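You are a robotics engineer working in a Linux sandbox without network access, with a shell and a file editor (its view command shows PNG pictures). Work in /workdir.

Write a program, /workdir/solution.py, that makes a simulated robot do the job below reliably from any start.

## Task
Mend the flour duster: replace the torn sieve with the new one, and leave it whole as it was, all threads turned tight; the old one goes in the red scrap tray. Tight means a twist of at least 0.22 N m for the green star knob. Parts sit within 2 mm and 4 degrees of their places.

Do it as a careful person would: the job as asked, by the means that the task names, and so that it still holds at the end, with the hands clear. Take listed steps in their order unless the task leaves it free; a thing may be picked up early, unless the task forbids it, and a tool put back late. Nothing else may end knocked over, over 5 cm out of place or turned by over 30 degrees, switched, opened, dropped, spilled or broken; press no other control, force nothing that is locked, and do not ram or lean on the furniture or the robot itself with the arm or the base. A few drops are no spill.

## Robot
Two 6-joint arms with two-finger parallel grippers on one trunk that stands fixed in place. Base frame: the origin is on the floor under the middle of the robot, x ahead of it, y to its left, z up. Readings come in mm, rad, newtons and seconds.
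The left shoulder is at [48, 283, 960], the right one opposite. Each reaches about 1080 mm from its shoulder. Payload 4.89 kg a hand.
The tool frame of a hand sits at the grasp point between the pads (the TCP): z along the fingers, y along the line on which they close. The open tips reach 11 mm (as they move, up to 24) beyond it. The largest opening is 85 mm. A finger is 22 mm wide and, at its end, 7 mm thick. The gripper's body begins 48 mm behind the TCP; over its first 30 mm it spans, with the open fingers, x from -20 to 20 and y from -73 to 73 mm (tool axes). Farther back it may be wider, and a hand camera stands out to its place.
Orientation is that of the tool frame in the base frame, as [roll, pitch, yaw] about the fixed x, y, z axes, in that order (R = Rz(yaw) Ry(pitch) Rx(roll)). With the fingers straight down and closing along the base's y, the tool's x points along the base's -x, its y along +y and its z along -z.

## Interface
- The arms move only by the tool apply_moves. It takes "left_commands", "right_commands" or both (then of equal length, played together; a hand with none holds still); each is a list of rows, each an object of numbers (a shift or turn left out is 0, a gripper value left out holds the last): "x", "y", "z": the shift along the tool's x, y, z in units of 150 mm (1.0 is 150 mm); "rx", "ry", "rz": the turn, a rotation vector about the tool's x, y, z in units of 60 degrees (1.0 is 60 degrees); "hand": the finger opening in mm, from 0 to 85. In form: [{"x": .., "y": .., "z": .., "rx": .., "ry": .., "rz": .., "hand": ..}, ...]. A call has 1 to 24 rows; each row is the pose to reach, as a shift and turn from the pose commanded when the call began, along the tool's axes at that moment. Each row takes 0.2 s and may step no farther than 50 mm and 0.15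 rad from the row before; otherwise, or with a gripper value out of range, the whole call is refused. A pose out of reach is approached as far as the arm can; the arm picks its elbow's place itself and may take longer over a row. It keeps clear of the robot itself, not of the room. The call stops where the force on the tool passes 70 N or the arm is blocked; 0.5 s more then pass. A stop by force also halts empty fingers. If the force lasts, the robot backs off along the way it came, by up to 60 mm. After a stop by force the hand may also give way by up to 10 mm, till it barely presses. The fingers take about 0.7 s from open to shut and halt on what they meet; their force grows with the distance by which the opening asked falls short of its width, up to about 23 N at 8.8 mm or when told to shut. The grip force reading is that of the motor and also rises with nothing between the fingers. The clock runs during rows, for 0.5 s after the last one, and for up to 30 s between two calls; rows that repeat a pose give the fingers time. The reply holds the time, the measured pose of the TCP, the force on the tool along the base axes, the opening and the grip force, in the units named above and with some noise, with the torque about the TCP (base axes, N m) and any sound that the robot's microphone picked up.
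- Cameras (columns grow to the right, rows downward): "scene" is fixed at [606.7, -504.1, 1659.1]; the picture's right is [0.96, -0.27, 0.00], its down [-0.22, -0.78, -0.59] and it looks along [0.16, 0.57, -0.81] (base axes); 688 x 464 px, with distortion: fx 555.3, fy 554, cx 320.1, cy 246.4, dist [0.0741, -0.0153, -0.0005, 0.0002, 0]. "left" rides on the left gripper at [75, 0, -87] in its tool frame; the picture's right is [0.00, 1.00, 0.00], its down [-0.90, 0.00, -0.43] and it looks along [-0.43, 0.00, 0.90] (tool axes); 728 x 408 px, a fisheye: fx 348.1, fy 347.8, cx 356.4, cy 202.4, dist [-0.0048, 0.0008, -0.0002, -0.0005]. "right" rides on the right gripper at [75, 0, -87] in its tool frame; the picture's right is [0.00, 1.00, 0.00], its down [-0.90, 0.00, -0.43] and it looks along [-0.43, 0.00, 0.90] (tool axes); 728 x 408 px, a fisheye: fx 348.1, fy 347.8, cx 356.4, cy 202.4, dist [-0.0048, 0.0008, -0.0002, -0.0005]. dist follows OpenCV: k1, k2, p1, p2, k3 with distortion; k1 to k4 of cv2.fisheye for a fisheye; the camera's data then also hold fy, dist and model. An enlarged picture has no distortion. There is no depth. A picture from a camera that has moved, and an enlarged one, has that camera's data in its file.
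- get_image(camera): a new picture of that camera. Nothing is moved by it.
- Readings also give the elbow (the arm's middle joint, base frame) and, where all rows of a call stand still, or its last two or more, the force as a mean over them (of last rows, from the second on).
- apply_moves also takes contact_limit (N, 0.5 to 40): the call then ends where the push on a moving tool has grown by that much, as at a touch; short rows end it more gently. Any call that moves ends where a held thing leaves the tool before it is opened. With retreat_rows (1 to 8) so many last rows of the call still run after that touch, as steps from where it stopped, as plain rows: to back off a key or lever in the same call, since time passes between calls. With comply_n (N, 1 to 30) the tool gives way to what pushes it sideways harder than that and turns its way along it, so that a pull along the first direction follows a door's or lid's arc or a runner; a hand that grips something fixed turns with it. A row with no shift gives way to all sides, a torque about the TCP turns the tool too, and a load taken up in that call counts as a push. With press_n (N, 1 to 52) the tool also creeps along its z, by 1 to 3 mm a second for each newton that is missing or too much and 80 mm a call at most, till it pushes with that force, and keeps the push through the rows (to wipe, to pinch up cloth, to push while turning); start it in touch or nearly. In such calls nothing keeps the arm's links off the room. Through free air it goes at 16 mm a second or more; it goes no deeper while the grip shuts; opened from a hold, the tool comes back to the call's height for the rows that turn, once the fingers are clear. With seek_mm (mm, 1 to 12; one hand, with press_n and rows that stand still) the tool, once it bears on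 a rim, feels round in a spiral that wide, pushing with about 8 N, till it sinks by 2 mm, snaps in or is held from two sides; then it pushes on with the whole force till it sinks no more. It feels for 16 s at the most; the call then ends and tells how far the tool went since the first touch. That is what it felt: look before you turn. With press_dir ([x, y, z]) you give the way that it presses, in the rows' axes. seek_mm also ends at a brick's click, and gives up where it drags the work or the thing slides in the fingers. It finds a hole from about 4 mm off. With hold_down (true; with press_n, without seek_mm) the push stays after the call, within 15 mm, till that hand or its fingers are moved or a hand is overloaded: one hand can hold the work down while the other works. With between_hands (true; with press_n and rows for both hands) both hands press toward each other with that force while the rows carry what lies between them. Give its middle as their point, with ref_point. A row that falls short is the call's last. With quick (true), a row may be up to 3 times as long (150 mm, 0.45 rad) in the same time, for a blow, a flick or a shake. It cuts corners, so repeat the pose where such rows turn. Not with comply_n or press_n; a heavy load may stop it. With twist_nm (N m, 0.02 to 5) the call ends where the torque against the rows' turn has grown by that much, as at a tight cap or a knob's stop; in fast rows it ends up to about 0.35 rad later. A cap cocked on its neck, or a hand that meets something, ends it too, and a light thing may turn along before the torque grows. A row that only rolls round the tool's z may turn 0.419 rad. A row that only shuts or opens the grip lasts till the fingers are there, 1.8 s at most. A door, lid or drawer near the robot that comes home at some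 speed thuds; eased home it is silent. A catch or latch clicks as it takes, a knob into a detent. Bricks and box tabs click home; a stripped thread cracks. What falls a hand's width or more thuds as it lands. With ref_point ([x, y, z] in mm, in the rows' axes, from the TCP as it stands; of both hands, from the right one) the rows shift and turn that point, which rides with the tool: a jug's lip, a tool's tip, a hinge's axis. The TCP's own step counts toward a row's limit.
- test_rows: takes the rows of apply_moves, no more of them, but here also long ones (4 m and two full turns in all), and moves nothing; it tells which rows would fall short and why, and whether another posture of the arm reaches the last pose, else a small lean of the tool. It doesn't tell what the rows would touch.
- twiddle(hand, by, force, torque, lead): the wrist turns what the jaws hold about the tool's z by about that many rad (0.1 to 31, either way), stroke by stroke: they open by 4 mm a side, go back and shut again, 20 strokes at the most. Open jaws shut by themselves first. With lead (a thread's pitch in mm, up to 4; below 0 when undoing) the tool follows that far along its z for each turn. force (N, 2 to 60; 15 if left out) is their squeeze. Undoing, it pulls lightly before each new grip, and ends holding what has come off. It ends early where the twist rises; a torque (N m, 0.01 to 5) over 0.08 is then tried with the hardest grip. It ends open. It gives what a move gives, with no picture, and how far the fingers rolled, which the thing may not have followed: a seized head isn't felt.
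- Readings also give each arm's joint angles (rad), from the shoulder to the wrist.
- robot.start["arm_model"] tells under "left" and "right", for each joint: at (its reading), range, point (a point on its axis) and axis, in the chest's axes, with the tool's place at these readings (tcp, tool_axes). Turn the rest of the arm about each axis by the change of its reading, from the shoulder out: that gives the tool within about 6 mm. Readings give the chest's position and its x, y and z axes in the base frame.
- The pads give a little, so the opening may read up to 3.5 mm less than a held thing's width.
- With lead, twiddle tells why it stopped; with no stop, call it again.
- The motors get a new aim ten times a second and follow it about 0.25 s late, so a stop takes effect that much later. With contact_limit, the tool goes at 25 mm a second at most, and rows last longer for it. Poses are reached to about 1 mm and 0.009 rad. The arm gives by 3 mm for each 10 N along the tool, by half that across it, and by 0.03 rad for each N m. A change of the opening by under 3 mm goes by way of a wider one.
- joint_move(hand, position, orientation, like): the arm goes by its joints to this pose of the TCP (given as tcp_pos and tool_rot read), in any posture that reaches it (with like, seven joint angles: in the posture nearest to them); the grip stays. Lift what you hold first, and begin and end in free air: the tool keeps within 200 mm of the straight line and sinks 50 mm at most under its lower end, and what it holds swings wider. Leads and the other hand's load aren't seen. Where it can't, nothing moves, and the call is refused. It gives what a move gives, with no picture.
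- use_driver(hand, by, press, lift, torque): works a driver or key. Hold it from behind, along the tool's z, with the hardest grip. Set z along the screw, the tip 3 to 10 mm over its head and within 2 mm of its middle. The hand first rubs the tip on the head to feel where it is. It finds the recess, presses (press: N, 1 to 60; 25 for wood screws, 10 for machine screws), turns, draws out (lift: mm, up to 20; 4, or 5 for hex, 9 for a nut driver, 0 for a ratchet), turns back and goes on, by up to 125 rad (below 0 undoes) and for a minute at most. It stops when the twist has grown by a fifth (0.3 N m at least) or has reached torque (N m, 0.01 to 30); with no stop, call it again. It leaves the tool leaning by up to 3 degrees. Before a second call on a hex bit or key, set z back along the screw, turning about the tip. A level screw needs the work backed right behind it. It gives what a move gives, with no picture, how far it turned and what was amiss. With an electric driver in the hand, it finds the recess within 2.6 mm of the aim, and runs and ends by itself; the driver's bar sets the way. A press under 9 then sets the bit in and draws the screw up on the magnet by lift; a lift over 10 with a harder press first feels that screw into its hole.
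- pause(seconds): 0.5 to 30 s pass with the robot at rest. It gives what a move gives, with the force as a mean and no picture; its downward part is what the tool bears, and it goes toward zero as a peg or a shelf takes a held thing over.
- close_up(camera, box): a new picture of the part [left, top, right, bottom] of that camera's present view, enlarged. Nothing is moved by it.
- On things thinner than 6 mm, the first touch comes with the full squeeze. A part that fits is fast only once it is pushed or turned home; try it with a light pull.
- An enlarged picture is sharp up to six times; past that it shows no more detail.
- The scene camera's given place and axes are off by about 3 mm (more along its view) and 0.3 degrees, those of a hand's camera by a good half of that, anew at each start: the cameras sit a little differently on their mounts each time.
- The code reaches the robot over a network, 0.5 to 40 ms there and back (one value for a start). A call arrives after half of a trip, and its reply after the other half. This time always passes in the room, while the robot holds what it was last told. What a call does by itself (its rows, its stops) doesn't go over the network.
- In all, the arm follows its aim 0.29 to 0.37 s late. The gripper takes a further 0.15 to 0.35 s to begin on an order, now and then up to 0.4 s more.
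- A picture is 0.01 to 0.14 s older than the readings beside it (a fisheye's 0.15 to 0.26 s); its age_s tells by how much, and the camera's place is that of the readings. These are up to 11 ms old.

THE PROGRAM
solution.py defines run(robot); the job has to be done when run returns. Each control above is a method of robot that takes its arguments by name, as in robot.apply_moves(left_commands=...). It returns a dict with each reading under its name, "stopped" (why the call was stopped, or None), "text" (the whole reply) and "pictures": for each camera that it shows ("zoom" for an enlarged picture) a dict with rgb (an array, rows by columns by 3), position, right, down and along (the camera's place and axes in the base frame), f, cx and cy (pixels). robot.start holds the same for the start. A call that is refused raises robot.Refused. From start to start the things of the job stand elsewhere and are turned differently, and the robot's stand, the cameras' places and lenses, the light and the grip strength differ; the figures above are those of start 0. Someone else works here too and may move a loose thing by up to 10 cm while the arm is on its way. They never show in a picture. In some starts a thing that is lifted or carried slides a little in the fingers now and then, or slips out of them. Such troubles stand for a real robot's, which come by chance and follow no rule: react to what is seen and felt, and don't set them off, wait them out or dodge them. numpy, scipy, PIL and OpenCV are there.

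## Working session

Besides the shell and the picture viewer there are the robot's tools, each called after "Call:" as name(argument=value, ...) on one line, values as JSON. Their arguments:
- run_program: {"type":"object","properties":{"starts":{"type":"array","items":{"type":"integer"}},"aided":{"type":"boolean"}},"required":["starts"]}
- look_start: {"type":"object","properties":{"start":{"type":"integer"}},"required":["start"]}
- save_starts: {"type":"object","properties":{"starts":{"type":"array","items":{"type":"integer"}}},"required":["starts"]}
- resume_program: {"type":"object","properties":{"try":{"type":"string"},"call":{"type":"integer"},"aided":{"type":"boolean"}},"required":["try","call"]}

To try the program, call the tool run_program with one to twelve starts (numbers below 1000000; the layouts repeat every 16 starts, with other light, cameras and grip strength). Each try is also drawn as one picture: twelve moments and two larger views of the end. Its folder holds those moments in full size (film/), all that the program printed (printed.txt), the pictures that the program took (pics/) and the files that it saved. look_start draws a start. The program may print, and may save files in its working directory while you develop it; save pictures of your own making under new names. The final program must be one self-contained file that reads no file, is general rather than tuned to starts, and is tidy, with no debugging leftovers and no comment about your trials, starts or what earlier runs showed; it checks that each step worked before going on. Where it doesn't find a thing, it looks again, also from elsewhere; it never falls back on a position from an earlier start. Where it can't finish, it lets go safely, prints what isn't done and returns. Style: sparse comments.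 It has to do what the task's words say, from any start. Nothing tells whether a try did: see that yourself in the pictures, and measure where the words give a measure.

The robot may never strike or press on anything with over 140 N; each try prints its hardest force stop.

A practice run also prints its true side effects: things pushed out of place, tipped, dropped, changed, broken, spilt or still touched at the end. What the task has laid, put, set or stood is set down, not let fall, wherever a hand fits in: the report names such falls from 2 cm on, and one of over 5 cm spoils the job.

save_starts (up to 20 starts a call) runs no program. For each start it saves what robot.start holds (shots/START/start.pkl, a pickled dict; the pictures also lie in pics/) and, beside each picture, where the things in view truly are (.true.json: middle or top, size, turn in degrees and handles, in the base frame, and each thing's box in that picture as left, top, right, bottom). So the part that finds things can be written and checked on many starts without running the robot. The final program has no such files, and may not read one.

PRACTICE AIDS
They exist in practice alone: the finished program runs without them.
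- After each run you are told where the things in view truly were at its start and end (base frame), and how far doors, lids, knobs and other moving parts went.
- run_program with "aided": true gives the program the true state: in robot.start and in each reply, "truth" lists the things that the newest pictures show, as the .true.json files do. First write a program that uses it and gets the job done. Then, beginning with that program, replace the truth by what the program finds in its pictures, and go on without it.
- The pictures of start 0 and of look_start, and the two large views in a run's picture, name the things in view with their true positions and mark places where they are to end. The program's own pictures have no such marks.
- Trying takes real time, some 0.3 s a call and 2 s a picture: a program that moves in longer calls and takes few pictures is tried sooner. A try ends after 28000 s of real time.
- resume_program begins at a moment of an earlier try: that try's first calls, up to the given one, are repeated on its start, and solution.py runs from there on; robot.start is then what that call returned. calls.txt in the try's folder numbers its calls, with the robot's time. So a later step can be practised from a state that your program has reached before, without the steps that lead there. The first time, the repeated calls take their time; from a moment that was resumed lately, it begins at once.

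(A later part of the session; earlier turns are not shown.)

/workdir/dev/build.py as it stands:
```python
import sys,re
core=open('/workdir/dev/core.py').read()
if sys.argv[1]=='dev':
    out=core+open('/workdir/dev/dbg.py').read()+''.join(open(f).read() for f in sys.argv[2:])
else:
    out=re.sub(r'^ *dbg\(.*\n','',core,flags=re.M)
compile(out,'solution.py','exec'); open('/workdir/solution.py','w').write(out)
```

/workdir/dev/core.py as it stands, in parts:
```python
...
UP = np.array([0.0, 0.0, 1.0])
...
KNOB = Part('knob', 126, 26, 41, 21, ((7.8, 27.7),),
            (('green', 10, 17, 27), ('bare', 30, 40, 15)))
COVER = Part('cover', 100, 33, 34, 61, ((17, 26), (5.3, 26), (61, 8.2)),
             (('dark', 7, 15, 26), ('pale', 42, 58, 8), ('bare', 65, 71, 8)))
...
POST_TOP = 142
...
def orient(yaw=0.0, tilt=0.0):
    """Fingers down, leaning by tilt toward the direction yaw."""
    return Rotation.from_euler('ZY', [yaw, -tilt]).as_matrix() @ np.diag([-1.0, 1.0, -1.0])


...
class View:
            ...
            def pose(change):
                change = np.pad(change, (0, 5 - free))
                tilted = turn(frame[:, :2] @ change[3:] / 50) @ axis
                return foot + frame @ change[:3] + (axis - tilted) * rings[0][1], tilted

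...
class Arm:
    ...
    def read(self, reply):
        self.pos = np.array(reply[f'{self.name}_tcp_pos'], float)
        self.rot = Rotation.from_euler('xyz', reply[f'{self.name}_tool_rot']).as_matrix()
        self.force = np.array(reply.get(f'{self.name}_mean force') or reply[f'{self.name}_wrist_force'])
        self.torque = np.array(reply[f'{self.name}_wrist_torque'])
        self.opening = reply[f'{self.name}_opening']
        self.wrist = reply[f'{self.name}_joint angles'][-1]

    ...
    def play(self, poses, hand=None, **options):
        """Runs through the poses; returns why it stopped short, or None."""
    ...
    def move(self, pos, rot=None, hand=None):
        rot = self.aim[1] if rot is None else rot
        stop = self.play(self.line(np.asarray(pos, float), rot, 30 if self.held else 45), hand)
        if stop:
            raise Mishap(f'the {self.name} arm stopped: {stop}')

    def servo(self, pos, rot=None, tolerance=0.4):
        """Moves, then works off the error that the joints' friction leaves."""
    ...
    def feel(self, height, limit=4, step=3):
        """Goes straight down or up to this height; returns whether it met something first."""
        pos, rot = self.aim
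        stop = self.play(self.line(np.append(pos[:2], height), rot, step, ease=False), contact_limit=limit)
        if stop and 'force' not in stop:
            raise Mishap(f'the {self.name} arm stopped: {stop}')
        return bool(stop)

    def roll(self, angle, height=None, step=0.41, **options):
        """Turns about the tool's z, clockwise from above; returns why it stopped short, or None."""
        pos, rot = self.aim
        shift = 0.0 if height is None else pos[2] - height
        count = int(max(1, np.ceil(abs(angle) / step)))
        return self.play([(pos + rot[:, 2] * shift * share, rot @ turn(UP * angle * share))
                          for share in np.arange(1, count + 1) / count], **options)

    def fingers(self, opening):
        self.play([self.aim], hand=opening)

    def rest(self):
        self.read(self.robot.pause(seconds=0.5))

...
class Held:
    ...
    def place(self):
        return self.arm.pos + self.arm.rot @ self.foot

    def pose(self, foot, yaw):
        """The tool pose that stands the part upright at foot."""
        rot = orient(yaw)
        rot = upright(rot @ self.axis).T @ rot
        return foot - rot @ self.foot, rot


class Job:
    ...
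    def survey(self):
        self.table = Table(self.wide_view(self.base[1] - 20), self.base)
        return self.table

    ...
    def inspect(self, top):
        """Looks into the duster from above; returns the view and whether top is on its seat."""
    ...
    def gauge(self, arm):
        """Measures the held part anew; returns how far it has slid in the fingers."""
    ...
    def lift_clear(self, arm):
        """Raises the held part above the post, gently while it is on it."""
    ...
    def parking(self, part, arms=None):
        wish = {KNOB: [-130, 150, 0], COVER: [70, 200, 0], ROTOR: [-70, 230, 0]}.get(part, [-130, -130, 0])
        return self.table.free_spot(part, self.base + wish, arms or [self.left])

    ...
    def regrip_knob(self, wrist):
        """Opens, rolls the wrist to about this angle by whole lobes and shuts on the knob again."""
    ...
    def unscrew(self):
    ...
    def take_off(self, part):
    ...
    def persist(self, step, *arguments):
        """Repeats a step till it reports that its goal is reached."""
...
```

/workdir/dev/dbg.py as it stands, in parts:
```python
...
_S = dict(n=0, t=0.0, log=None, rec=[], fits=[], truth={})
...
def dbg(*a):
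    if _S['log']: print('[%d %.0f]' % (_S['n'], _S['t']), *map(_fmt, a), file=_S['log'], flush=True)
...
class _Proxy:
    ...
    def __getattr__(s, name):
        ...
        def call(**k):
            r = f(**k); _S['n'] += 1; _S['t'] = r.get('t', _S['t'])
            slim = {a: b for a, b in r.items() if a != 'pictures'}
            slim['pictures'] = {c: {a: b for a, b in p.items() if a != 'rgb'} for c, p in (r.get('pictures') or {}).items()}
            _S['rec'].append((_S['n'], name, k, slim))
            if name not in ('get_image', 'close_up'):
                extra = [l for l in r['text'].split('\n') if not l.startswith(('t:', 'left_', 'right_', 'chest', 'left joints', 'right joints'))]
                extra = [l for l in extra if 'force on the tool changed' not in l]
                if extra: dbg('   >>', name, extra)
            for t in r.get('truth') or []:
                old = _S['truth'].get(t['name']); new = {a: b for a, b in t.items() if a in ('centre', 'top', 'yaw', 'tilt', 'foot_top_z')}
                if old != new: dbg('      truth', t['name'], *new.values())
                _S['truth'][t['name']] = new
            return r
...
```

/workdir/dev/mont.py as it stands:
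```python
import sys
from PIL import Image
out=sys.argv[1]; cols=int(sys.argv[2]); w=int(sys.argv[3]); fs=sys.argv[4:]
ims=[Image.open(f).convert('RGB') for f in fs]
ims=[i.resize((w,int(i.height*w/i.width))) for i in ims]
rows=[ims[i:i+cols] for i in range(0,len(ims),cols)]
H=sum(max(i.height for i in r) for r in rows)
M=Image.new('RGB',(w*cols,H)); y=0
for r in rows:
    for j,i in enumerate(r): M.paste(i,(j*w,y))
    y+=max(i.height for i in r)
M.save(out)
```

```bash
cd /workdir && python - <<'E'
s=open('dev/dbg.py').read()
s=s.replace("if old != new: dbg('      truth'","if old != new and 'tray' not in t['name']: dbg('      truth'")
open('dev/dbg.py','w').write(s)
E
cat > dev/e2.py <<'E'
def experiment(robot):
    job = Job(robot); job.persist(job.find_duster); arm = job.left
    yaw = lambda: _S['truth']['green star knob']['yaw']
    job.survey(); spot = job.parking(KNOB); job.inspect(KNOB)
    arm.move(arm.aim[0], hand=56)
    arm.servo(job.base + (KNOB.seat + KNOB.grip + 26) * UP, tolerance=1.0)
    arm.feel(job.base[2] + KNOB.seat + KNOB.grip + 4, step=5)
    y0 = yaw(); rel = lambda: (y0 - yaw() + 180) % 360 - 180
    job.regrip_knob(0); out = []
    for i in range(8):
        arm.roll(-0.08); out.append('%d:%.2f' % (rel(), arm.torque[2]))
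    dbg('EXP undo', *out)
    arm.roll(-0.4); job.regrip_knob(0.5); out = []
    for i in range(17):
        arm.roll(0.08); t = arm.torque[2]; arm.rest(); out.append('%d:%.2f/%.2f/%.1f' % (rel(), t, arm.torque[2], arm.opening))
        if rel() > 8: break
    dbg('EXP do', *out)
    for nm, step in ((0.13, 0.41), (0.3, 0.04), (0.36, 0.04), (0.3, 0.1), (0.42, 0.04)):
        job.regrip_knob(-1.0); arm.roll(-2.0 if step > 0.3 else -0.9); job.regrip_knob(1.0); w = arm.wrist; a = rel()
        stop = arm.roll(3.3 if step > 0.3 else 0.96 if step < 0.05 else 2.0, step=step, twist_nm=nm)
        if not stop: stop = arm.roll(0.5, step=step, twist_nm=0.1) and 'late'
        t = arm.torque[2]; b = rel(); arm.fingers(56)
        dbg('EXP twist', nm, step, 'from', a, 'to', b, rel(), 'wrist', np.degrees(w - arm.wrist), t, (stop or '')[:18])
    job.regrip_knob(-1.0); arm.roll(-0.9); arm.fingers(56)
    r = robot.twiddle(hand='left', by=2.0, torque=0.35, lead=1.25); arm.read(r); arm.aim = arm.pos, arm.rot
    dbg('EXP twiddle', rel())
    arm.fingers(56)
    real = job.set_down
    def trials(part, depth):
        job.lift_clear(arm); job.gauge(arm)
        for d in ((0, 0), (0.8, 0), (0, -0.8), (-1.5, 0), (0, 1.5), (1.6, -1.6), (-2.2, -2.2)):
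            rot = orient(0); off = np.array([*d, 0.0])
            pos, rot = arm.held.pose(job.base + off + (POST_TOP + 3) * UP, 0.0)
            arm.servo(pos, rot, tolerance=0.5)
            goal = arm.held.pose(job.base + depth * UP, 0.0)[0][2]; out = [arm.held.place() - job.base]
            for how in ('5', '12', 'circle', 'circle'):
                if how == 'circle':
                    p, R = arm.aim; c = np.append(pos[:2], p[2])
                    arm.play([(c + min(i / 4, 1) * 2.0 * np.array([np.cos(i * 0.7), np.sin(i * 0.7), 0]), R) for i in range(14)] + [(c, R)], press_n=6)
                    out += ['sank', arm.held.place() - job.base, arm.force]
                    arm.aim = np.append(pos[:2], arm.pos[2]), rot
                    if arm.pos[2] - goal > 2.5: arm.feel(goal - 4, limit=5, step=2.5)
                else:
                    arm.feel(goal - 4, limit=float(how), step=2.5)
                out += [how, arm.held.place() - job.base]
                if arm.pos[2] - goal < 2.5: break
            dbg('EXP', part.name, d, *out)
            job.lift_clear(arm); job.gauge(arm)
    def hook(a, s):
        trials(KNOB, KNOB.seat + 8); real(a, s)
    job.set_down = hook; job.unscrew()
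    def hook(a, s):
        trials(COVER, COVER.seat)
    job.set_down = hook; job.take_off(COVER)
E
python dev/build.py dev dev/e2.py; python dev/mont.py /tmp/m1.png 3 560 runs/017_start9/pics/124_zoom.png runs/017_start0/pics/131_zoom.png runs/017_start12/pics/115_zoom.png runs/017_start9/pics/136_zoom.png runs/017_start1/pics/166_zoom.png runs/017_start9/pics/257_zoom.png
```

```text
Traceback (most recent call last):
  File "/workdir/dev/mont.py", line 4, in <module>
    ims=[Image.open(f).convert('RGB') for f in fs]
         ~~~~~~~~~~^^^
FileNotFoundError: [Errno 2] No such file or directory: 'runs/017_start9/pics/124_zoom.png'
```

View /tmp/m1.png

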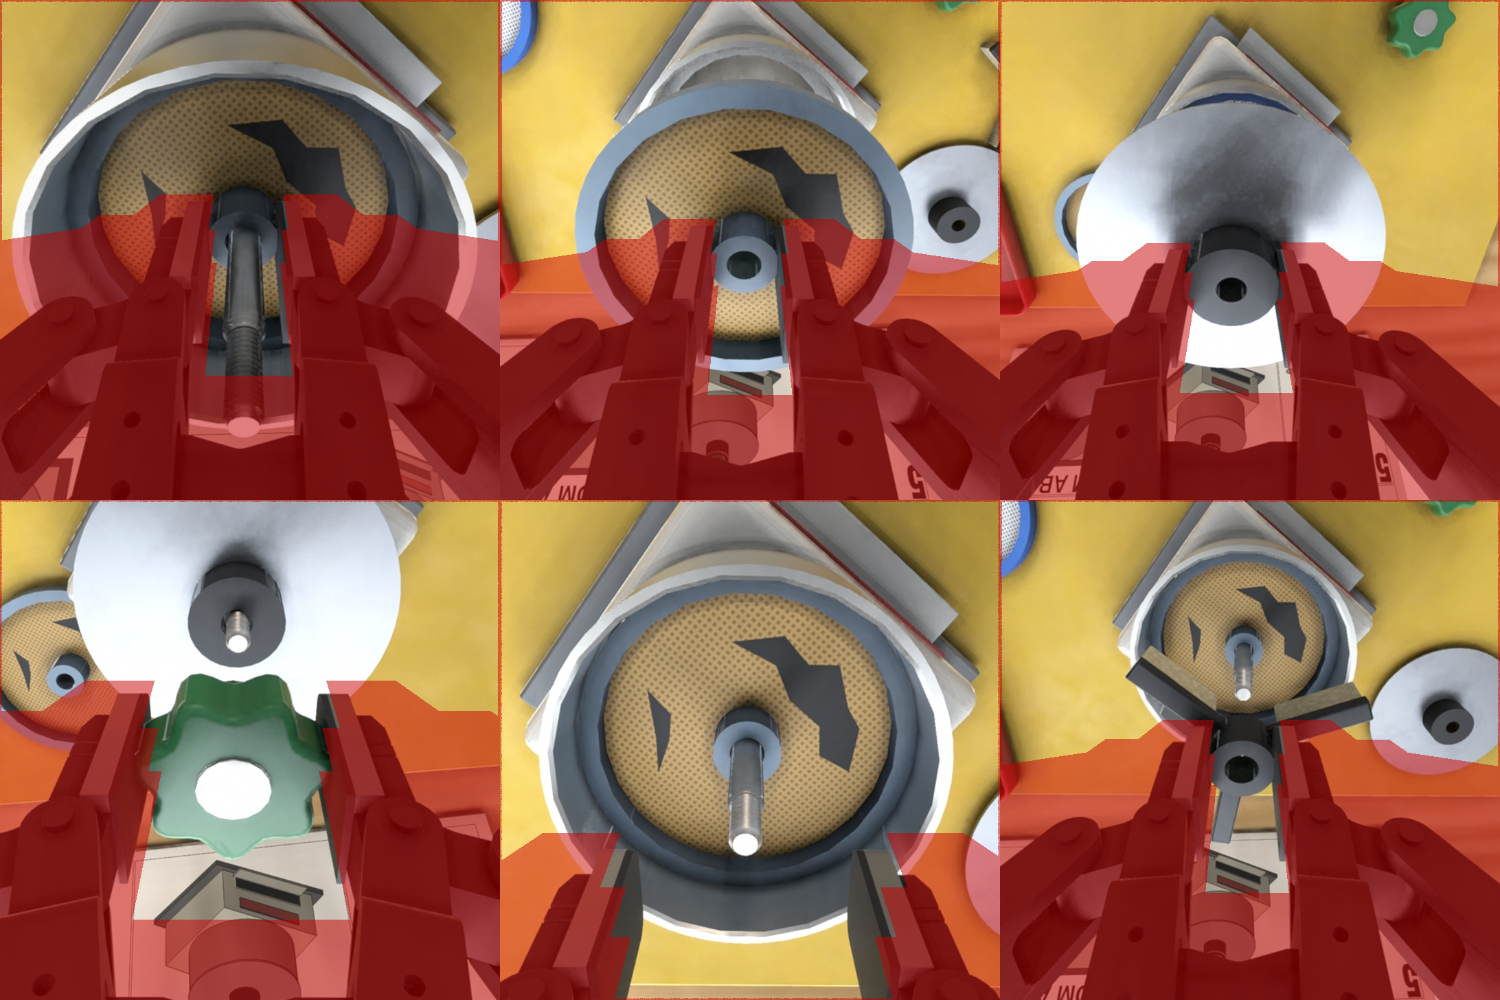

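Call:
run_program(starts=[2,3,5,7], aided=true)

```text
start 2: the program ran to its end; ended at 520 s after 358 calls; force stops 0; side effects: fd cover is still touched; picture: runs/018_start2/film.png
truly, at the start (base frame, mm): flour duster middle [772.0, 149.0, 821.0], turned -59.0 degrees; new sieve middle [672.0, -56.0, 759.0], turned -120.0 degrees; duster cover middle [776.0, 152.0, 863.0], turned -59.0 degrees; green star knob middle [776.0, 152.0, 889.0], turned -59.0 degrees; red scrap tray top [878.0, -131.0, 753.0], turned -90.0 degrees
truly, at the end (base frame, mm): flour duster middle [773.0, 150.0, 821.0], turned -59.0 degrees; new sieve middle [672.0, -55.0, 759.0], turned -120.0 degrees; brush rotor middle [782.0, 144.0, 837.0], turned -59.0 degrees; duster cover middle [776.0, 150.0, 911.0], turned -59.0 degrees; green star knob middle [659.0, 302.0, 763.0], turned 77.0 degrees; torn sieve middle [777.0, 152.0, 827.0], turned -59.0 degrees; red scrap tray top [879.0, -130.0, 753.0], turned -90.0 degrees; yellow parts board middle [798.0, 89.0, 745.0], turned -90.0 degrees; red scrap tray middle [879.0, -130.0, 762.0], turned -90.0 degrees; flour duster leaflet middle [1119.0, 60.0, 873.0], turned -92.0 degrees

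start 3: the program ran to its end; ended at 545 s after 385 calls; force stops 0; side effects: fd cover is still touched; picture: runs/018_start3/film.png
truly, at the start (base frame, mm): flour duster middle [839.0, 115.0, 821.0], turned -47.0 degrees; new sieve middle [769.0, -178.0, 759.0], turned -77.0 degrees; duster cover middle [843.0, 118.0, 863.0], turned -47.0 degrees; green star knob middle [843.0, 118.0, 889.0], turned -47.0 degrees; red scrap tray top [925.0, -125.0, 753.0], turned -90.0 degrees
truly, at the end (base frame, mm): flour duster middle [839.0, 115.0, 821.0], turned -47.0 degrees; new sieve middle [769.0, -178.0, 759.0], turned -77.0 degrees; brush rotor middle [850.0, 112.0, 837.0], turned -47.0 degrees; duster cover middle [842.0, 118.0, 910.0], turned -46.0 degrees; green star knob middle [714.0, 268.0, 763.0], turned 91.0 degrees; torn sieve middle [843.0, 119.0, 827.0], turned -47.0 degrees; red scrap tray top [925.0, -125.0, 753.0], turned -90.0 degrees; yellow parts board middle [845.0, 95.0, 745.0], turned -90.0 degrees; red scrap tray middle [925.0, -125.0, 762.0], turned -90.0 degrees; flour duster leaflet middle [1142.0, 2.0, 873.0], turned -87.0 degrees

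start 5: the program ran to its end; ended at 427 s after 294 calls; force stops 0; side effects: fd knob is still touched; picture: runs/018_start5/film.png
truly, at the start (base frame, mm): flour duster middle [841.0, 251.0, 821.0], turned -137.0 degrees; new sieve middle [766.0, 22.0, 759.0], turned -110.0 degrees; duster cover middle [845.0, 247.0, 863.0], turned -137.0 degrees; green star knob middle [845.0, 247.0, 889.0], turned -137.0 degrees; red scrap tray top [920.0, -56.0, 753.0], turned -91.0 degrees
truly, at the end (base frame, mm): flour duster middle [841.0, 251.0, 821.0], turned -137.0 degrees; new sieve middle [766.0, 23.0, 759.0], turned -109.0 degrees; duster cover middle [845.0, 248.0, 863.0], turned -138.0 degrees; green star knob middle [715.0, 398.0, 764.0], turned 0.0 degrees; red scrap tray top [919.0, -56.0, 753.0], turned -91.0 degrees; yellow parts board middle [843.0, 166.0, 745.0], turned -91.0 degrees
(_Proxy(robot))
         ~~~~~~~~~~~~~~~~~~~~~~~~~~~~~~~~~~~~~^^^^^^^^^^^^^^^
  File "solution.py", line 1065, in experiment
    job.set_down = hook; job.unscrew()
                         ~~~~~~~~~~~^^
  File "solution.py", line 840, in unscrew
    self.set_down(arm, spot)
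    ~~~~~~~~~~~~~^^^^^^^^^^^
  File "solution.py", line 1064, in hook
    trials(KNOB, KNOB.seat + 8); real(a, s)
                                 ~~~~^^^^^^
  File "solution.py", line 706, in set_down
    raise Mishap(f'the {part.name} found no level place to rest')
<run_path>.Mishap: the knob found no level place to rest

start 7: the program ran to its end; ended at 565 s after 398 calls; force stops 0; side effects: fd cover is still touched; picture: runs/018_start7/film.png
truly, at the start (base frame, mm): flour duster middle [726.0, 154.0, 821.0], turned -94.0 degrees; new sieve middle [684.0, -187.0, 759.0], turned 0.0 degrees; duster cover middle [731.0, 153.0, 863.0], turned -94.0 degrees; green star knob middle [731.0, 153.0, 889.0], turned -94.0 degrees; red scrap tray top [877.0, -154.0, 753.0], turned -90.0 degrees
truly, at the end (base frame, mm): flour duster middle [727.0, 151.0, 821.0], turned -94.0 degrees; new sieve middle [686.0, -190.0, 759.0], turned 0.0 degrees; brush rotor middle [731.0, 141.0, 837.0], turned -94.0 degrees; duster cover middle [731.0, 150.0, 912.0], turned -95.0 degrees; green star knob middle [664.0, 304.0, 763.0], turned 50.0 degrees; torn sieve middle [731.0, 150.0, 827.0], turned -94.0 degrees; red scrap tray top [879.0, -156.0, 753.0], turned -90.0 degrees; yellow parts board middle [800.0, 64.0, 745.0], turned -90.0 degrees; flour duster leaflet middle [1100.0, 160.0, 873.0], turned -90.0 degrees; red scrap tray middle [879.0, -156.0, 762.0], turned -90.0 degrees
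```

```bash
cd /workdir; for s in 2 3 5 7; do echo == $s; grep "EXP\|gauge again\|set down\|real time\|>> tw\|lift stop" runs/018_start$s/log.txt | sed 's/  */ /g;s/\[ /[/g;s/ \]/]/g;s/EXP //' | cut -c1-330; done; ls runs/017_start9/pics | grep png | tr '\n' ' '; wc -l solution.py dev/core.py
```

```text
== 2
[44 53] undo -4:-0.07 -9:-0.04 -13:-0.05 -18:-0.03 -22:-0.02 -27:-0.04 -32:-0.06 -36:-0.05
[78 86] do -54:0.02/0.03/42.2 -50:0.00/0.01/42.2 -45:0.04/0.02/42.2 -41:0.03/-0.01/42.2 -36:0.00/0.01/42.2 -32:0.02/0.03/42.2 -27:0.04/-0.02/42.2 -22:0.04/0.05/42.2 -18:0.04/0.02/42.2 -13:0.01/0.03/42.2 -9:0.00/0.03/42.2 -4:0.08/0.04/42.2 1:0.13/0.05/42.2 5:0.15/0.07/42.2 10:0.21/0.18/42.2
[88 100] twist 0.130 0.410 from -105.000 to -2.000 -3.000 wrist 108.977 -0.100 stopped in row 7 (
[100 118] twist 0.300 0.040 from -54.000 to 8.000 8.000 wrist 61.478 -0.100 late
[110 136] twist 0.360 0.040 from -44.000 to 10.000 10.000 wrist 54.775 -0.080 late
[119 150] twist 0.300 0.100 from -41.000 to 12.000 12.000 wrist 52.598 -0.290 stopped in row 10 
[129 169] twist 0.420 0.040 from -40.000 to 15.000 15.000 wrist 54.889 -0.220 late
[135 191] >> twiddle ['fingers rolled: 0.698', 'strokes: 2', 'stopped: the twist at the wrist rose to the torque asked for']
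[135 191] twiddle 16.000
[190 302] gauge again [-1.49 -0.46 -0.18] [0. -0. -0.] 1.000
[192 306] knob (0, 0) [-0.02 0.29 144.88] 5 [0.23 -0.12 133.38]
[193 307] lift stop [775.5 151.6 906.2] [1.6 -1.4 -1.4]
[199 313] knob (0.8, 0) [0.6 -0.25 145.08] 5 [0.5 -0.05 133.58]
[200 314] lift stop [775.6 151.5 906.4] [-0.2 0.9 -1.6]
[206 320] knob (0, -0.8) [0.02 -1.15 145.08] 5 [0.5 0.03 132.88]
[207 322] lift stop [775.1 150. 914.4] [-3.7 0.5 15.4]
[223 338] knob (-1.5, 0) [-1.47 -0.89 145.19] 5 [-1.07 0.41 141.49] 12 [-1.07 0.21 141.49] sank [0.59 -0.14 134.11] [8.3 -1.2 1.2] circle [0.59 -0.14 134.11]
[224 340] lift stop [775.2 151.4 906.] [5.9 0.5 -0.1]
[239 354] knob (0, 1.5) [-0.78 0.86 145.99] 5 [-0.58 0.56 141.09] 12 [-1.53 0.46 133.09]
[240 355] lift stop [772.8 152. 905.9] [-2.5 -1.3 0.2]
[258 377] knob (1.6, -1.6) [1.74 -1.78 144.68] 5 [1.54 -1.68 141.18] 12 [1.54 -1.78 141.18] sank [1.46 -0.63 141.19] [0. 1.8 6.4] circle [1.51 -0.83 141.29] sank [1.55 -0.84 141.19] [0.4 2.1 5.1] circle [1.57 -1.04 141.3]
[272 396] knob (-2.2, -2.2) [-1.8 -1.73 145.09] 5 [-2.5 -2.53 141.39] 12 [-2.5 -2.48 141.39] sank [-2.58 -1.23 141.39] [-1.6 1.9 5.9] circle [-2.18 -1.73 141.49] sank [-2.23 -1.51 141.4] [-1.8 1.9 6.7] circle [-1.98 -1.93 141.19]
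[283 408] set down knob [658.93 301.38 749.92] True -0.315 [-1. 0.5 0.]
[307 438] cover (0, 0) [0.3 -0.19 145.19] 5 [0.67 -0.03 99.7]
[316 451] cover (0.8, 0) [0.61 0.83 145.1] 5 [0.81 0.1 99.7]
[324 463] cover (0, -0.8) [-0.36 -0.99 145.2] 5 [0.34 -0.99 99.8]
[329 472] cover (-1.5, 0) [-1.13 0.36 144.8] 5 [-1.13 0.36 99.8]
[336 484] cover (0, 1.5) [-0.39 1.41 144.7] 5 [-0.46 0.71 99.5]
[343 497] cover (1.6, -1.6) [1.3 -1.73 144.4] 5 [0.76 -1.63 115.6] 12 [0.7 -1.63 115.3] sank [-0.1 -0.9 101.71] [-1.9 4.1 -0.6] circle [-0.1 -0.9 101.71]
[355 516] cover (-2.2, -2.2) [-2.35 -2.19 145.2] 5 [-2.25 -1.79 135.4] 12 [-1.58 -1.96 134.3] sank [-1.08 -1.19 115.3] [2.1 3.4 -0.1] circle [-0.21 -0.69 103.9] sank [-0.61 -0.36 98.8] [1.2 5.1 5.4] circle [-0.61 -0.36 98.8]
[358 520] real time 1111.499
== 3
[43 52] undo -5:-0.08 -9:-0.03 -14:-0.04 -19:-0.06 -23:-0.05 -27:-0.05 -32:-0.04 -37:-0.04
[77 84] do -55:0.03/0.07/41.7 -51:0.04/0.00/41.7 -46:0.03/0.01/41.7 -41:0.04/0.01/41.7 -37:0.02/0.00/41.7 -32:0.04/-0.01/41.7 -28:0.05/0.03/41.7 -23:0.04/-0.01/41.7 -18:0.01/0.04/41.7 -14:0.01/0.01/41.7 -9:0.06/0.01/41.7 -5:0.12/0.06/41.7 0:0.12/0.07/41.7 4:0.17/0.11/41.7 9:0.25/0.18/41.7
[86 97] twist 0.130 0.410 from -106.000 to 8.000 8.000 wrist 109.607 -0.230 stopped in row 7 (
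[96 116] twist 0.300 0.040 from -44.000 to 10.000 10.000 wrist 53.858 -0.160 stopped in row 24 
[106 134] twist 0.360 0.040 from -41.000 to 13.000 13.000 wrist 54.832 -0.090 late
[115 149] twist 0.300 0.100 from -38.000 to 11.000 11.000 wrist 49.504 -0.320 stopped in row 10 
[126 169] twist 0.420 0.040 from -40.000 to 20.000 20.000 wrist 59.874 -0.380 late
[132 191] >> twiddle ['fingers rolled: 0.681', 'strokes: 2', 'stopped: the twist at the wrist rose to the torque asked for']
[132 191] twiddle 18.000
[199 312] knob (0, 0) [0.19 -0.8 143.6] 5 [-0.47 -0.01 133.4]
[200 313] lift stop [842.6 118.8 906.3] [-2.4 -0.7 -1.6]
[214 326] knob (0.8, 0) [0.46 -0.15 145.6] 5 [0.38 0.15 133.6]
[215 327] lift stop [842.8 118.8 906.4] [1. 0.5 -0.7]
[223 335] knob (0, -0.8) [-0.2 -0.86 145.9] 5 [0.5 0.08 133.4]
[224 336] lift stop [842.8 118.8 906.3] [-0.9 0.5 -1.2]
[232 342] gauge again [1.09 0.25 -0.3] [0. 0. 0.] 1.000
[238 352] knob (-1.5, 0) [-1.24 0.03 145.58] 5 [-2.24 -0.52 142.39] 12 [-2.14 -0.87 142.28] sank [-0.76 0.48 133.88] [2. 1.6 7.4] circle [-0.76 0.48 133.88]
[239 353] lift stop [842.6 119. 906.5] [0.1 -2.3 -0.5]
[254 366] knob (0, 1.5) [-0.28 0.47 145.39] 5 [-0.28 1.07 141.69] 12 [-0.41 0.25 133.78]
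[255 368] lift stop [842.6 118.9 906.4] [4.9 -5.7 -2.1]
[271 388] knob (1.6, -1.6) [1.78 -1.79 145.39] 5 [1.98 -1.89 142.39] 12 [1.96 -1.99 142.29] sank [2.08 -1.95 142.29] [-1.3 2.2 5.3] circle [2.16 -2.09 142.29] sank [2.28 -1.15 142.29] [-1.2 1.6 6.2] circle [2.76 -2.19 142.09]
[284 406] knob (-2.2, -2.2) [-2.35 -2.15 144.59] 5 [-1.71 -2.95 142.19] 12 [-1.81 -2.95 142.19] sank [-1.77 -1.91 142.19] [-0.8 3.9 7.9] circle [-1.53 -3.05 142.19] sank [-1.27 -2.11 142.09] [-0.4 2. 6.] circle [-1.15 -2.45 142.09]
[295 418] set down knob [713.07 268.97 750.99] True 0.489 [0.2 -0.2 1.3]
[321 449] cover (0, 0) [0.65 0.24 145.7] 5 [0.75 -0.26 100.1]
[332 466] cover (0.8, 0) [0.61 0.26 144.91] 5 [1.41 0.66 115.81] 12 [0.84 0.29 114.8] sank [0.24 0.39 99.8] [-1.2 -0.8 2.4] circle [0.24 0.39 99.8]
[340 478] cover (0, -0.8) [-0.26 -0.83 144.8] 5 [-0.29 -0.99 99.8]
[351 494] cover (-1.5, 0) [-1.94 -0.17 145.] 5 [-1.37 -1.07 115.9] 12 [-1.34 -0.2 115.1] sank [-0.91 -0.2 99.8] [-0.9 2.3 7.2] circle [-0.91 -0.2 99.8]
[360 507] cover (0, 1.5) [-0.46 1.55 144.7] 5 [-0.06 1.31 115.4] 12 [-0.29 0.41 99.7]
[372 525] cover (1.6, -1.6) [1.83 -1.86 146.7] 5 [1.33 -1.76 135.4] 12 [1.33 -1.16 115.8] sank [0.4 -0.4 102.7] [-4.4 1.5 0.4] circle [0.53 -0.3 99.7]
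[382 541] cover (-2.2, -2.2) [-2.14 -2.52 144.6] 5 [-1.28 -1.38 115.8] 12 [-1.11 -0.81 115.3] sank [-0.51 0.35 99.7] [0. 1.1 3.6] circle [-0.51 0.35 99.7]
[385 545] real time 1223.717
== 5
[45 56] undo -4:-0.09 -9:-0.03 -13:0.01 -18:-0.01 -22:-0.02 -27:-0.07 -31:-0.04 -36:-0.05
[79 91] do -55:0.05/0.06/42.0 -50:0.05/0.00/42.0 -45:0.02/0.06/42.0 -41:0.04/-0.04/42.0 -36:0.05/0.04/42.0 -32:0.03/0.03/42.0 -27:0.03/0.05/42.0 -22:0.04/0.01/42.0 -18:0.01/0.01/42.0 -13:0.05/0.02/42.0 -9:0.03/0.02/42.0 -4:0.09/0.07/42.0 0:0.14/0.02/42.0 5:0.18/0.14/42.0 9:0.26/0.16/42.0
[89 105] twist 0.130 0.410 from -106.000 to -2.000 -5.000 wrist 108.977 -0.030 stopped in row 7 (
[100 124] twist 0.300 0.040 from -56.000 to 5.000 5.000 wrist 60.504 -0.090 late
[110 142] twist 0.360 0.040 from -46.000 to 14.000 14.000 wrist 60.504 -0.140 late
[121 159] twist 0.300 0.100 from -37.000 to 13.000 12.000 wrist 48.988 -0.240 stopped in row 10 
[131 179] twist 0.420 0.040 from -39.000 to 15.000 15.000 wrist 54.660 0.120 late
[137 201] >> twiddle ['fingers rolled: 0.663', 'strokes: 2', 'stopped: the twist at the wrist rose to the torque asked for']
[137 201] twiddle 14.000
[197 320] knob (0, 0) [0.07 0.35 144.4] 5 [-0.13 0.03 134.]
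[205 328] knob (0.8, 0) [0.54 -0.03 145.] 5 [0.1 -0.13 141.3] 12 [-0.45 -0.3 134.]
[206 329] lift stop [844.4 246.9 906.3] [-0.4 -0.2 0.6]
[220 342] knob (0, -0.8) [-0.06 -1.33 144.8] 5 [0.4 -0.24 134.5]
[231 355] knob (-1.5, 0) [-1.23 -0.39 144.8] 5 [-1.37 -0.41 142.5] 12 [0.03 -0.11 136.9] sank [0.4 -0.27 134.2] [4. 0.3 7.] circle [0.4 -0.27 134.2]
[232 356] lift stop [845.2 247.1 906.5] [2.9 -1.1 -1.5]
[245 369] knob (0, 1.5) [0.25 1.28 145.4] 5 [0.01 0.78 142.1] 12 [-0.69 0.16 134.3]
[246 370] lift stop [843.6 247.6 906.6] [-1.8 -1.7 0.6]
[252 376] lift stop [847.5 250.6 914.5] [3.5 3.3 14.7]
[269 397] knob (1.6, -1.6) [1.85 -1.53 145.2] 5 [2.35 -1.83 142.4] 12 [2.35 -1.93 142.4] sank [1.8 -0.58 142.7] [-1.1 1.6 6.5] circle [1.95 -0.87 142.7] sank [2.2 -0.68 142.7] [-0.7 2.3 5.2] circle [2.15 -0.7 142.7]
[283 416] knob (-2.2, -2.2) [-2.15 -2.82 144.2] 5 [-2.24 -2.72 142.6] 12 [-2.78 -2.52 142.6] sank [-2.64 -1.05 142.5] [-1.3 2.2 5.5] circle [-2.53 -1.23 142.6] sank [-2.67 -1.14 142.5] [0. 2.4 5.5] circle [-2.64 -1.43 142.6]
[291 424] gauge again [25.11 -5.97 -15.1] [0. -0. 0.] 0.389
[294 427] set down knob [714.4 396.5 750.21] True 22.298 [0.5 0.7 1.5]
[294 427] real time 971.224
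== 7
[46 54] undo -5:-0.09 -9:-0.05 -14:-0.04 -18:-0.03 -23:-0.01 -28:-0.02 -32:-0.02 -37:-0.08
[81 89] do -55:0.05/0.07/42.0 -50:0.08/0.03/42.0 -46:0.03/0.03/42.0 -41:0.05/0.05/42.0 -36:0.05/-0.02/42.0 -32:0.02/0.04/42.0 -27:0.07/0.01/42.0 -22:0.02/0.04/42.0 -18:0.01/0.06/42.0 -13:0.03/-0.01/42.0 -9:0.07/0.05/42.0 -4:0.10/0.09/42.0 0:0.13/0.12/42.0 5:0.14/0.11/42.0 10:0.16/0.13/42.0
[93 106] twist 0.130 0.410 from -105.000 to 13.000 13.000 wrist 109.779 -0.320 stopped in row 7 (
[104 125] twist 0.300 0.040 from -38.000 to 11.000 10.000 wrist 48.472 -0.100 stopped in row 23 
[116 146] twist 0.360 0.040 from -41.000 to 14.000 14.000 wrist 54.717 -0.110 late
[126 160] twist 0.300 0.100 from -37.000 to 11.000 11.000 wrist 47.957 -0.160 stopped in row 10 
[139 181] twist 0.420 0.040 from -41.000 to 20.000 20.000 wrist 60.218 -0.400 late
[145 202] >> twiddle ['fingers rolled: 0.681', 'strokes: 2', 'stopped: the twist at the wrist rose to the torque asked for']
[145 202] twiddle 17.000
[208 324] knob (0, 0) [0.23 -0.24 145.8] 5 [-0.67 -0.84 140.8] 12 [0.23 0.01 140.2] sank [0.92 0.27 132.5] [3.1 0. 5.3] circle [0.92 0.27 132.5]
[209 325] lift stop [731.4 153.1 905.6] [3.1 -1.7 -0.9]
[223 341] knob (0.8, 0) [0.8 0. 144.3] 5 [1.1 0.1 141.2] 12 [1.1 0. 141.2] sank [0.91 -0.41 132.5] [-2.5 2.4 5.6] circle [0.91 -0.41 132.5]
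[224 342] lift stop [731.3 152.7 905.6] [-2.2 2.7 -0.3]
[238 355] knob (0, -0.8) [0.84 -1.01 145.6] 5 [0.54 -0.42 132.6]
[239 356] lift stop [730.7 152.7 905.8] [-3.1 1.9 -0.4]
[255 373] knob (-1.5, 0) [-1.5 0.14 144.8] 5 [-0.56 0.84 141.2] 12 [0.04 0.24 138.6] sank [0.19 -0.3 132.7] [1.6 -2.7 6.1] circle [0.19 -0.3 132.7]
[256 374] lift stop [730.2 152.6 905.9] [-0.9 0.3 0.]
[272 392] knob (0, 1.5) [0.47 2.13 145.3] 5 [0.97 1.93 141.4] 12 [0.72 1.93 141.4] sank [-0.33 -0.22 132.4] [0.9 -5. 6.7] circle [-0.33 -0.22 132.4]
[273 393] lift stop [729.8 152.9 905.6] [1.4 -0.6 0.3]
[288 410] knob (1.6, -1.6) [1.82 -1.14 145.1] 5 [0.92 -1.64 141.2] 12 [0.42 -1.14 141.1] sank [0.08 0.38 132.99] [-3.5 5.5 6.4] circle [0.08 0.38 132.99]
[289 411] lift stop [730.4 153.2 906.1] [-3.4 4.7 1.7]
[307 433] knob (-2.2, -2.2) [-1.83 -2. 145.2] 5 [-2.33 -2.82 141.3] 12 [-2.13 -2.72 141.3] sank [-1.48 -1.7 141.5] [-1.4 1.3 5.7] circle [-1.52 -1.87 141.5] sank [-1.67 -1.83 141.5] [-1.7 2.7 6.3] circle [-1.72 -2.5 141.4]
[318 445] set down knob [662.96 302.52 750.46] True -0.405 [0.2 -0.1 1.2]
[344 479] cover (0, 0) [0.15 -0.28 144.6] 5 [0.65 -1.88 116.] 12 [0.55 -1.78 115.9] sank [-0.02 -0.38 99.6] [-0.5 2.6 6.1] circle [-0.02 -0.38 99.6]
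[351 490] cover (0.8, 0) [0.55 0.27 144.5] 5 [0.35 -0.76 99.6]
[360 503] cover (0, -0.8) [-0.14 -1.62 145.5] 5 [0.57 -0.85 99.7]
[368 515] cover (-1.5, 0) [-1.54 0.12 144.1] 5 [-0.18 0.05 114.] 12 [0.09 0.32 99.8]
[379 532] cover (0, 1.5) [0.21 1.76 145.5] 5 [-0.29 1.6 115.7] 12 [-0.29 1.66 115.7] sank [0.08 0.76 106.4] [2.8 -2.5 0.1] circle [-0.09 0.5 102.01]
[386 543] cover (1.6, -1.6) [1.63 -1.9 145.1] 5 [1.53 -0.4 115.1] 12 [0.83 -0.5 99.6]
[395 562] cover (-2.2, -2.2) [-1.79 -2.28 145.] 5 [-1.79 -1.18 117.4] 12 [-1.56 -1.37 115.5] sank [-1.09 -0.51 111.8] [5.2 2.6 -1.] circle [-0.79 -0.74 107.49] sank [-0.79 -0.67 99.4] [3. 4.3 4.7] circle [-0.79 -0.67 99.4]
[398 565] real time 1231.411
000_left.png 000_right.png 000_scene.png 005_left.png 008_left.png 012_zoom.png 016_zoom.png 019_zoom.png 023_zoom.png 026_zoom.png 030_zoom.png 033_left.png 037_zoom.png 105_zoom.png 116_left.png 119_zoom.png 131_zoom.png 137_zoom.png 148_left.png 151_zoom.png 164_zoom.png 171_left.png 174_zoom.png 186_zoom.png 193_left.png 196_zoom.png 207_zoom.png 213_zoom.png 222_left.png 226_zoom.png 234_zoom.png 240_zoom.png 250_left.png 254_left.png 258_zoom.png 265_zoom.png 271_zoom.png 274_zoom.png 288_zoom.png 291_left.png 295_zoom.png 304_zoom.png 309_zoom.png 312_zoom.png 331_zoom.png 334_left.png 338_zoom.png 347_zoom.png 352_zoom.png 355_zoom.png 368_zoom.png 371_left.png 375_zoom.png 382_zoom.png 388_zoom.png 391_zoom.png 461_zoom.png 464_left.png  1068 solution.py
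  962 dev/core.py
 2030 total
```

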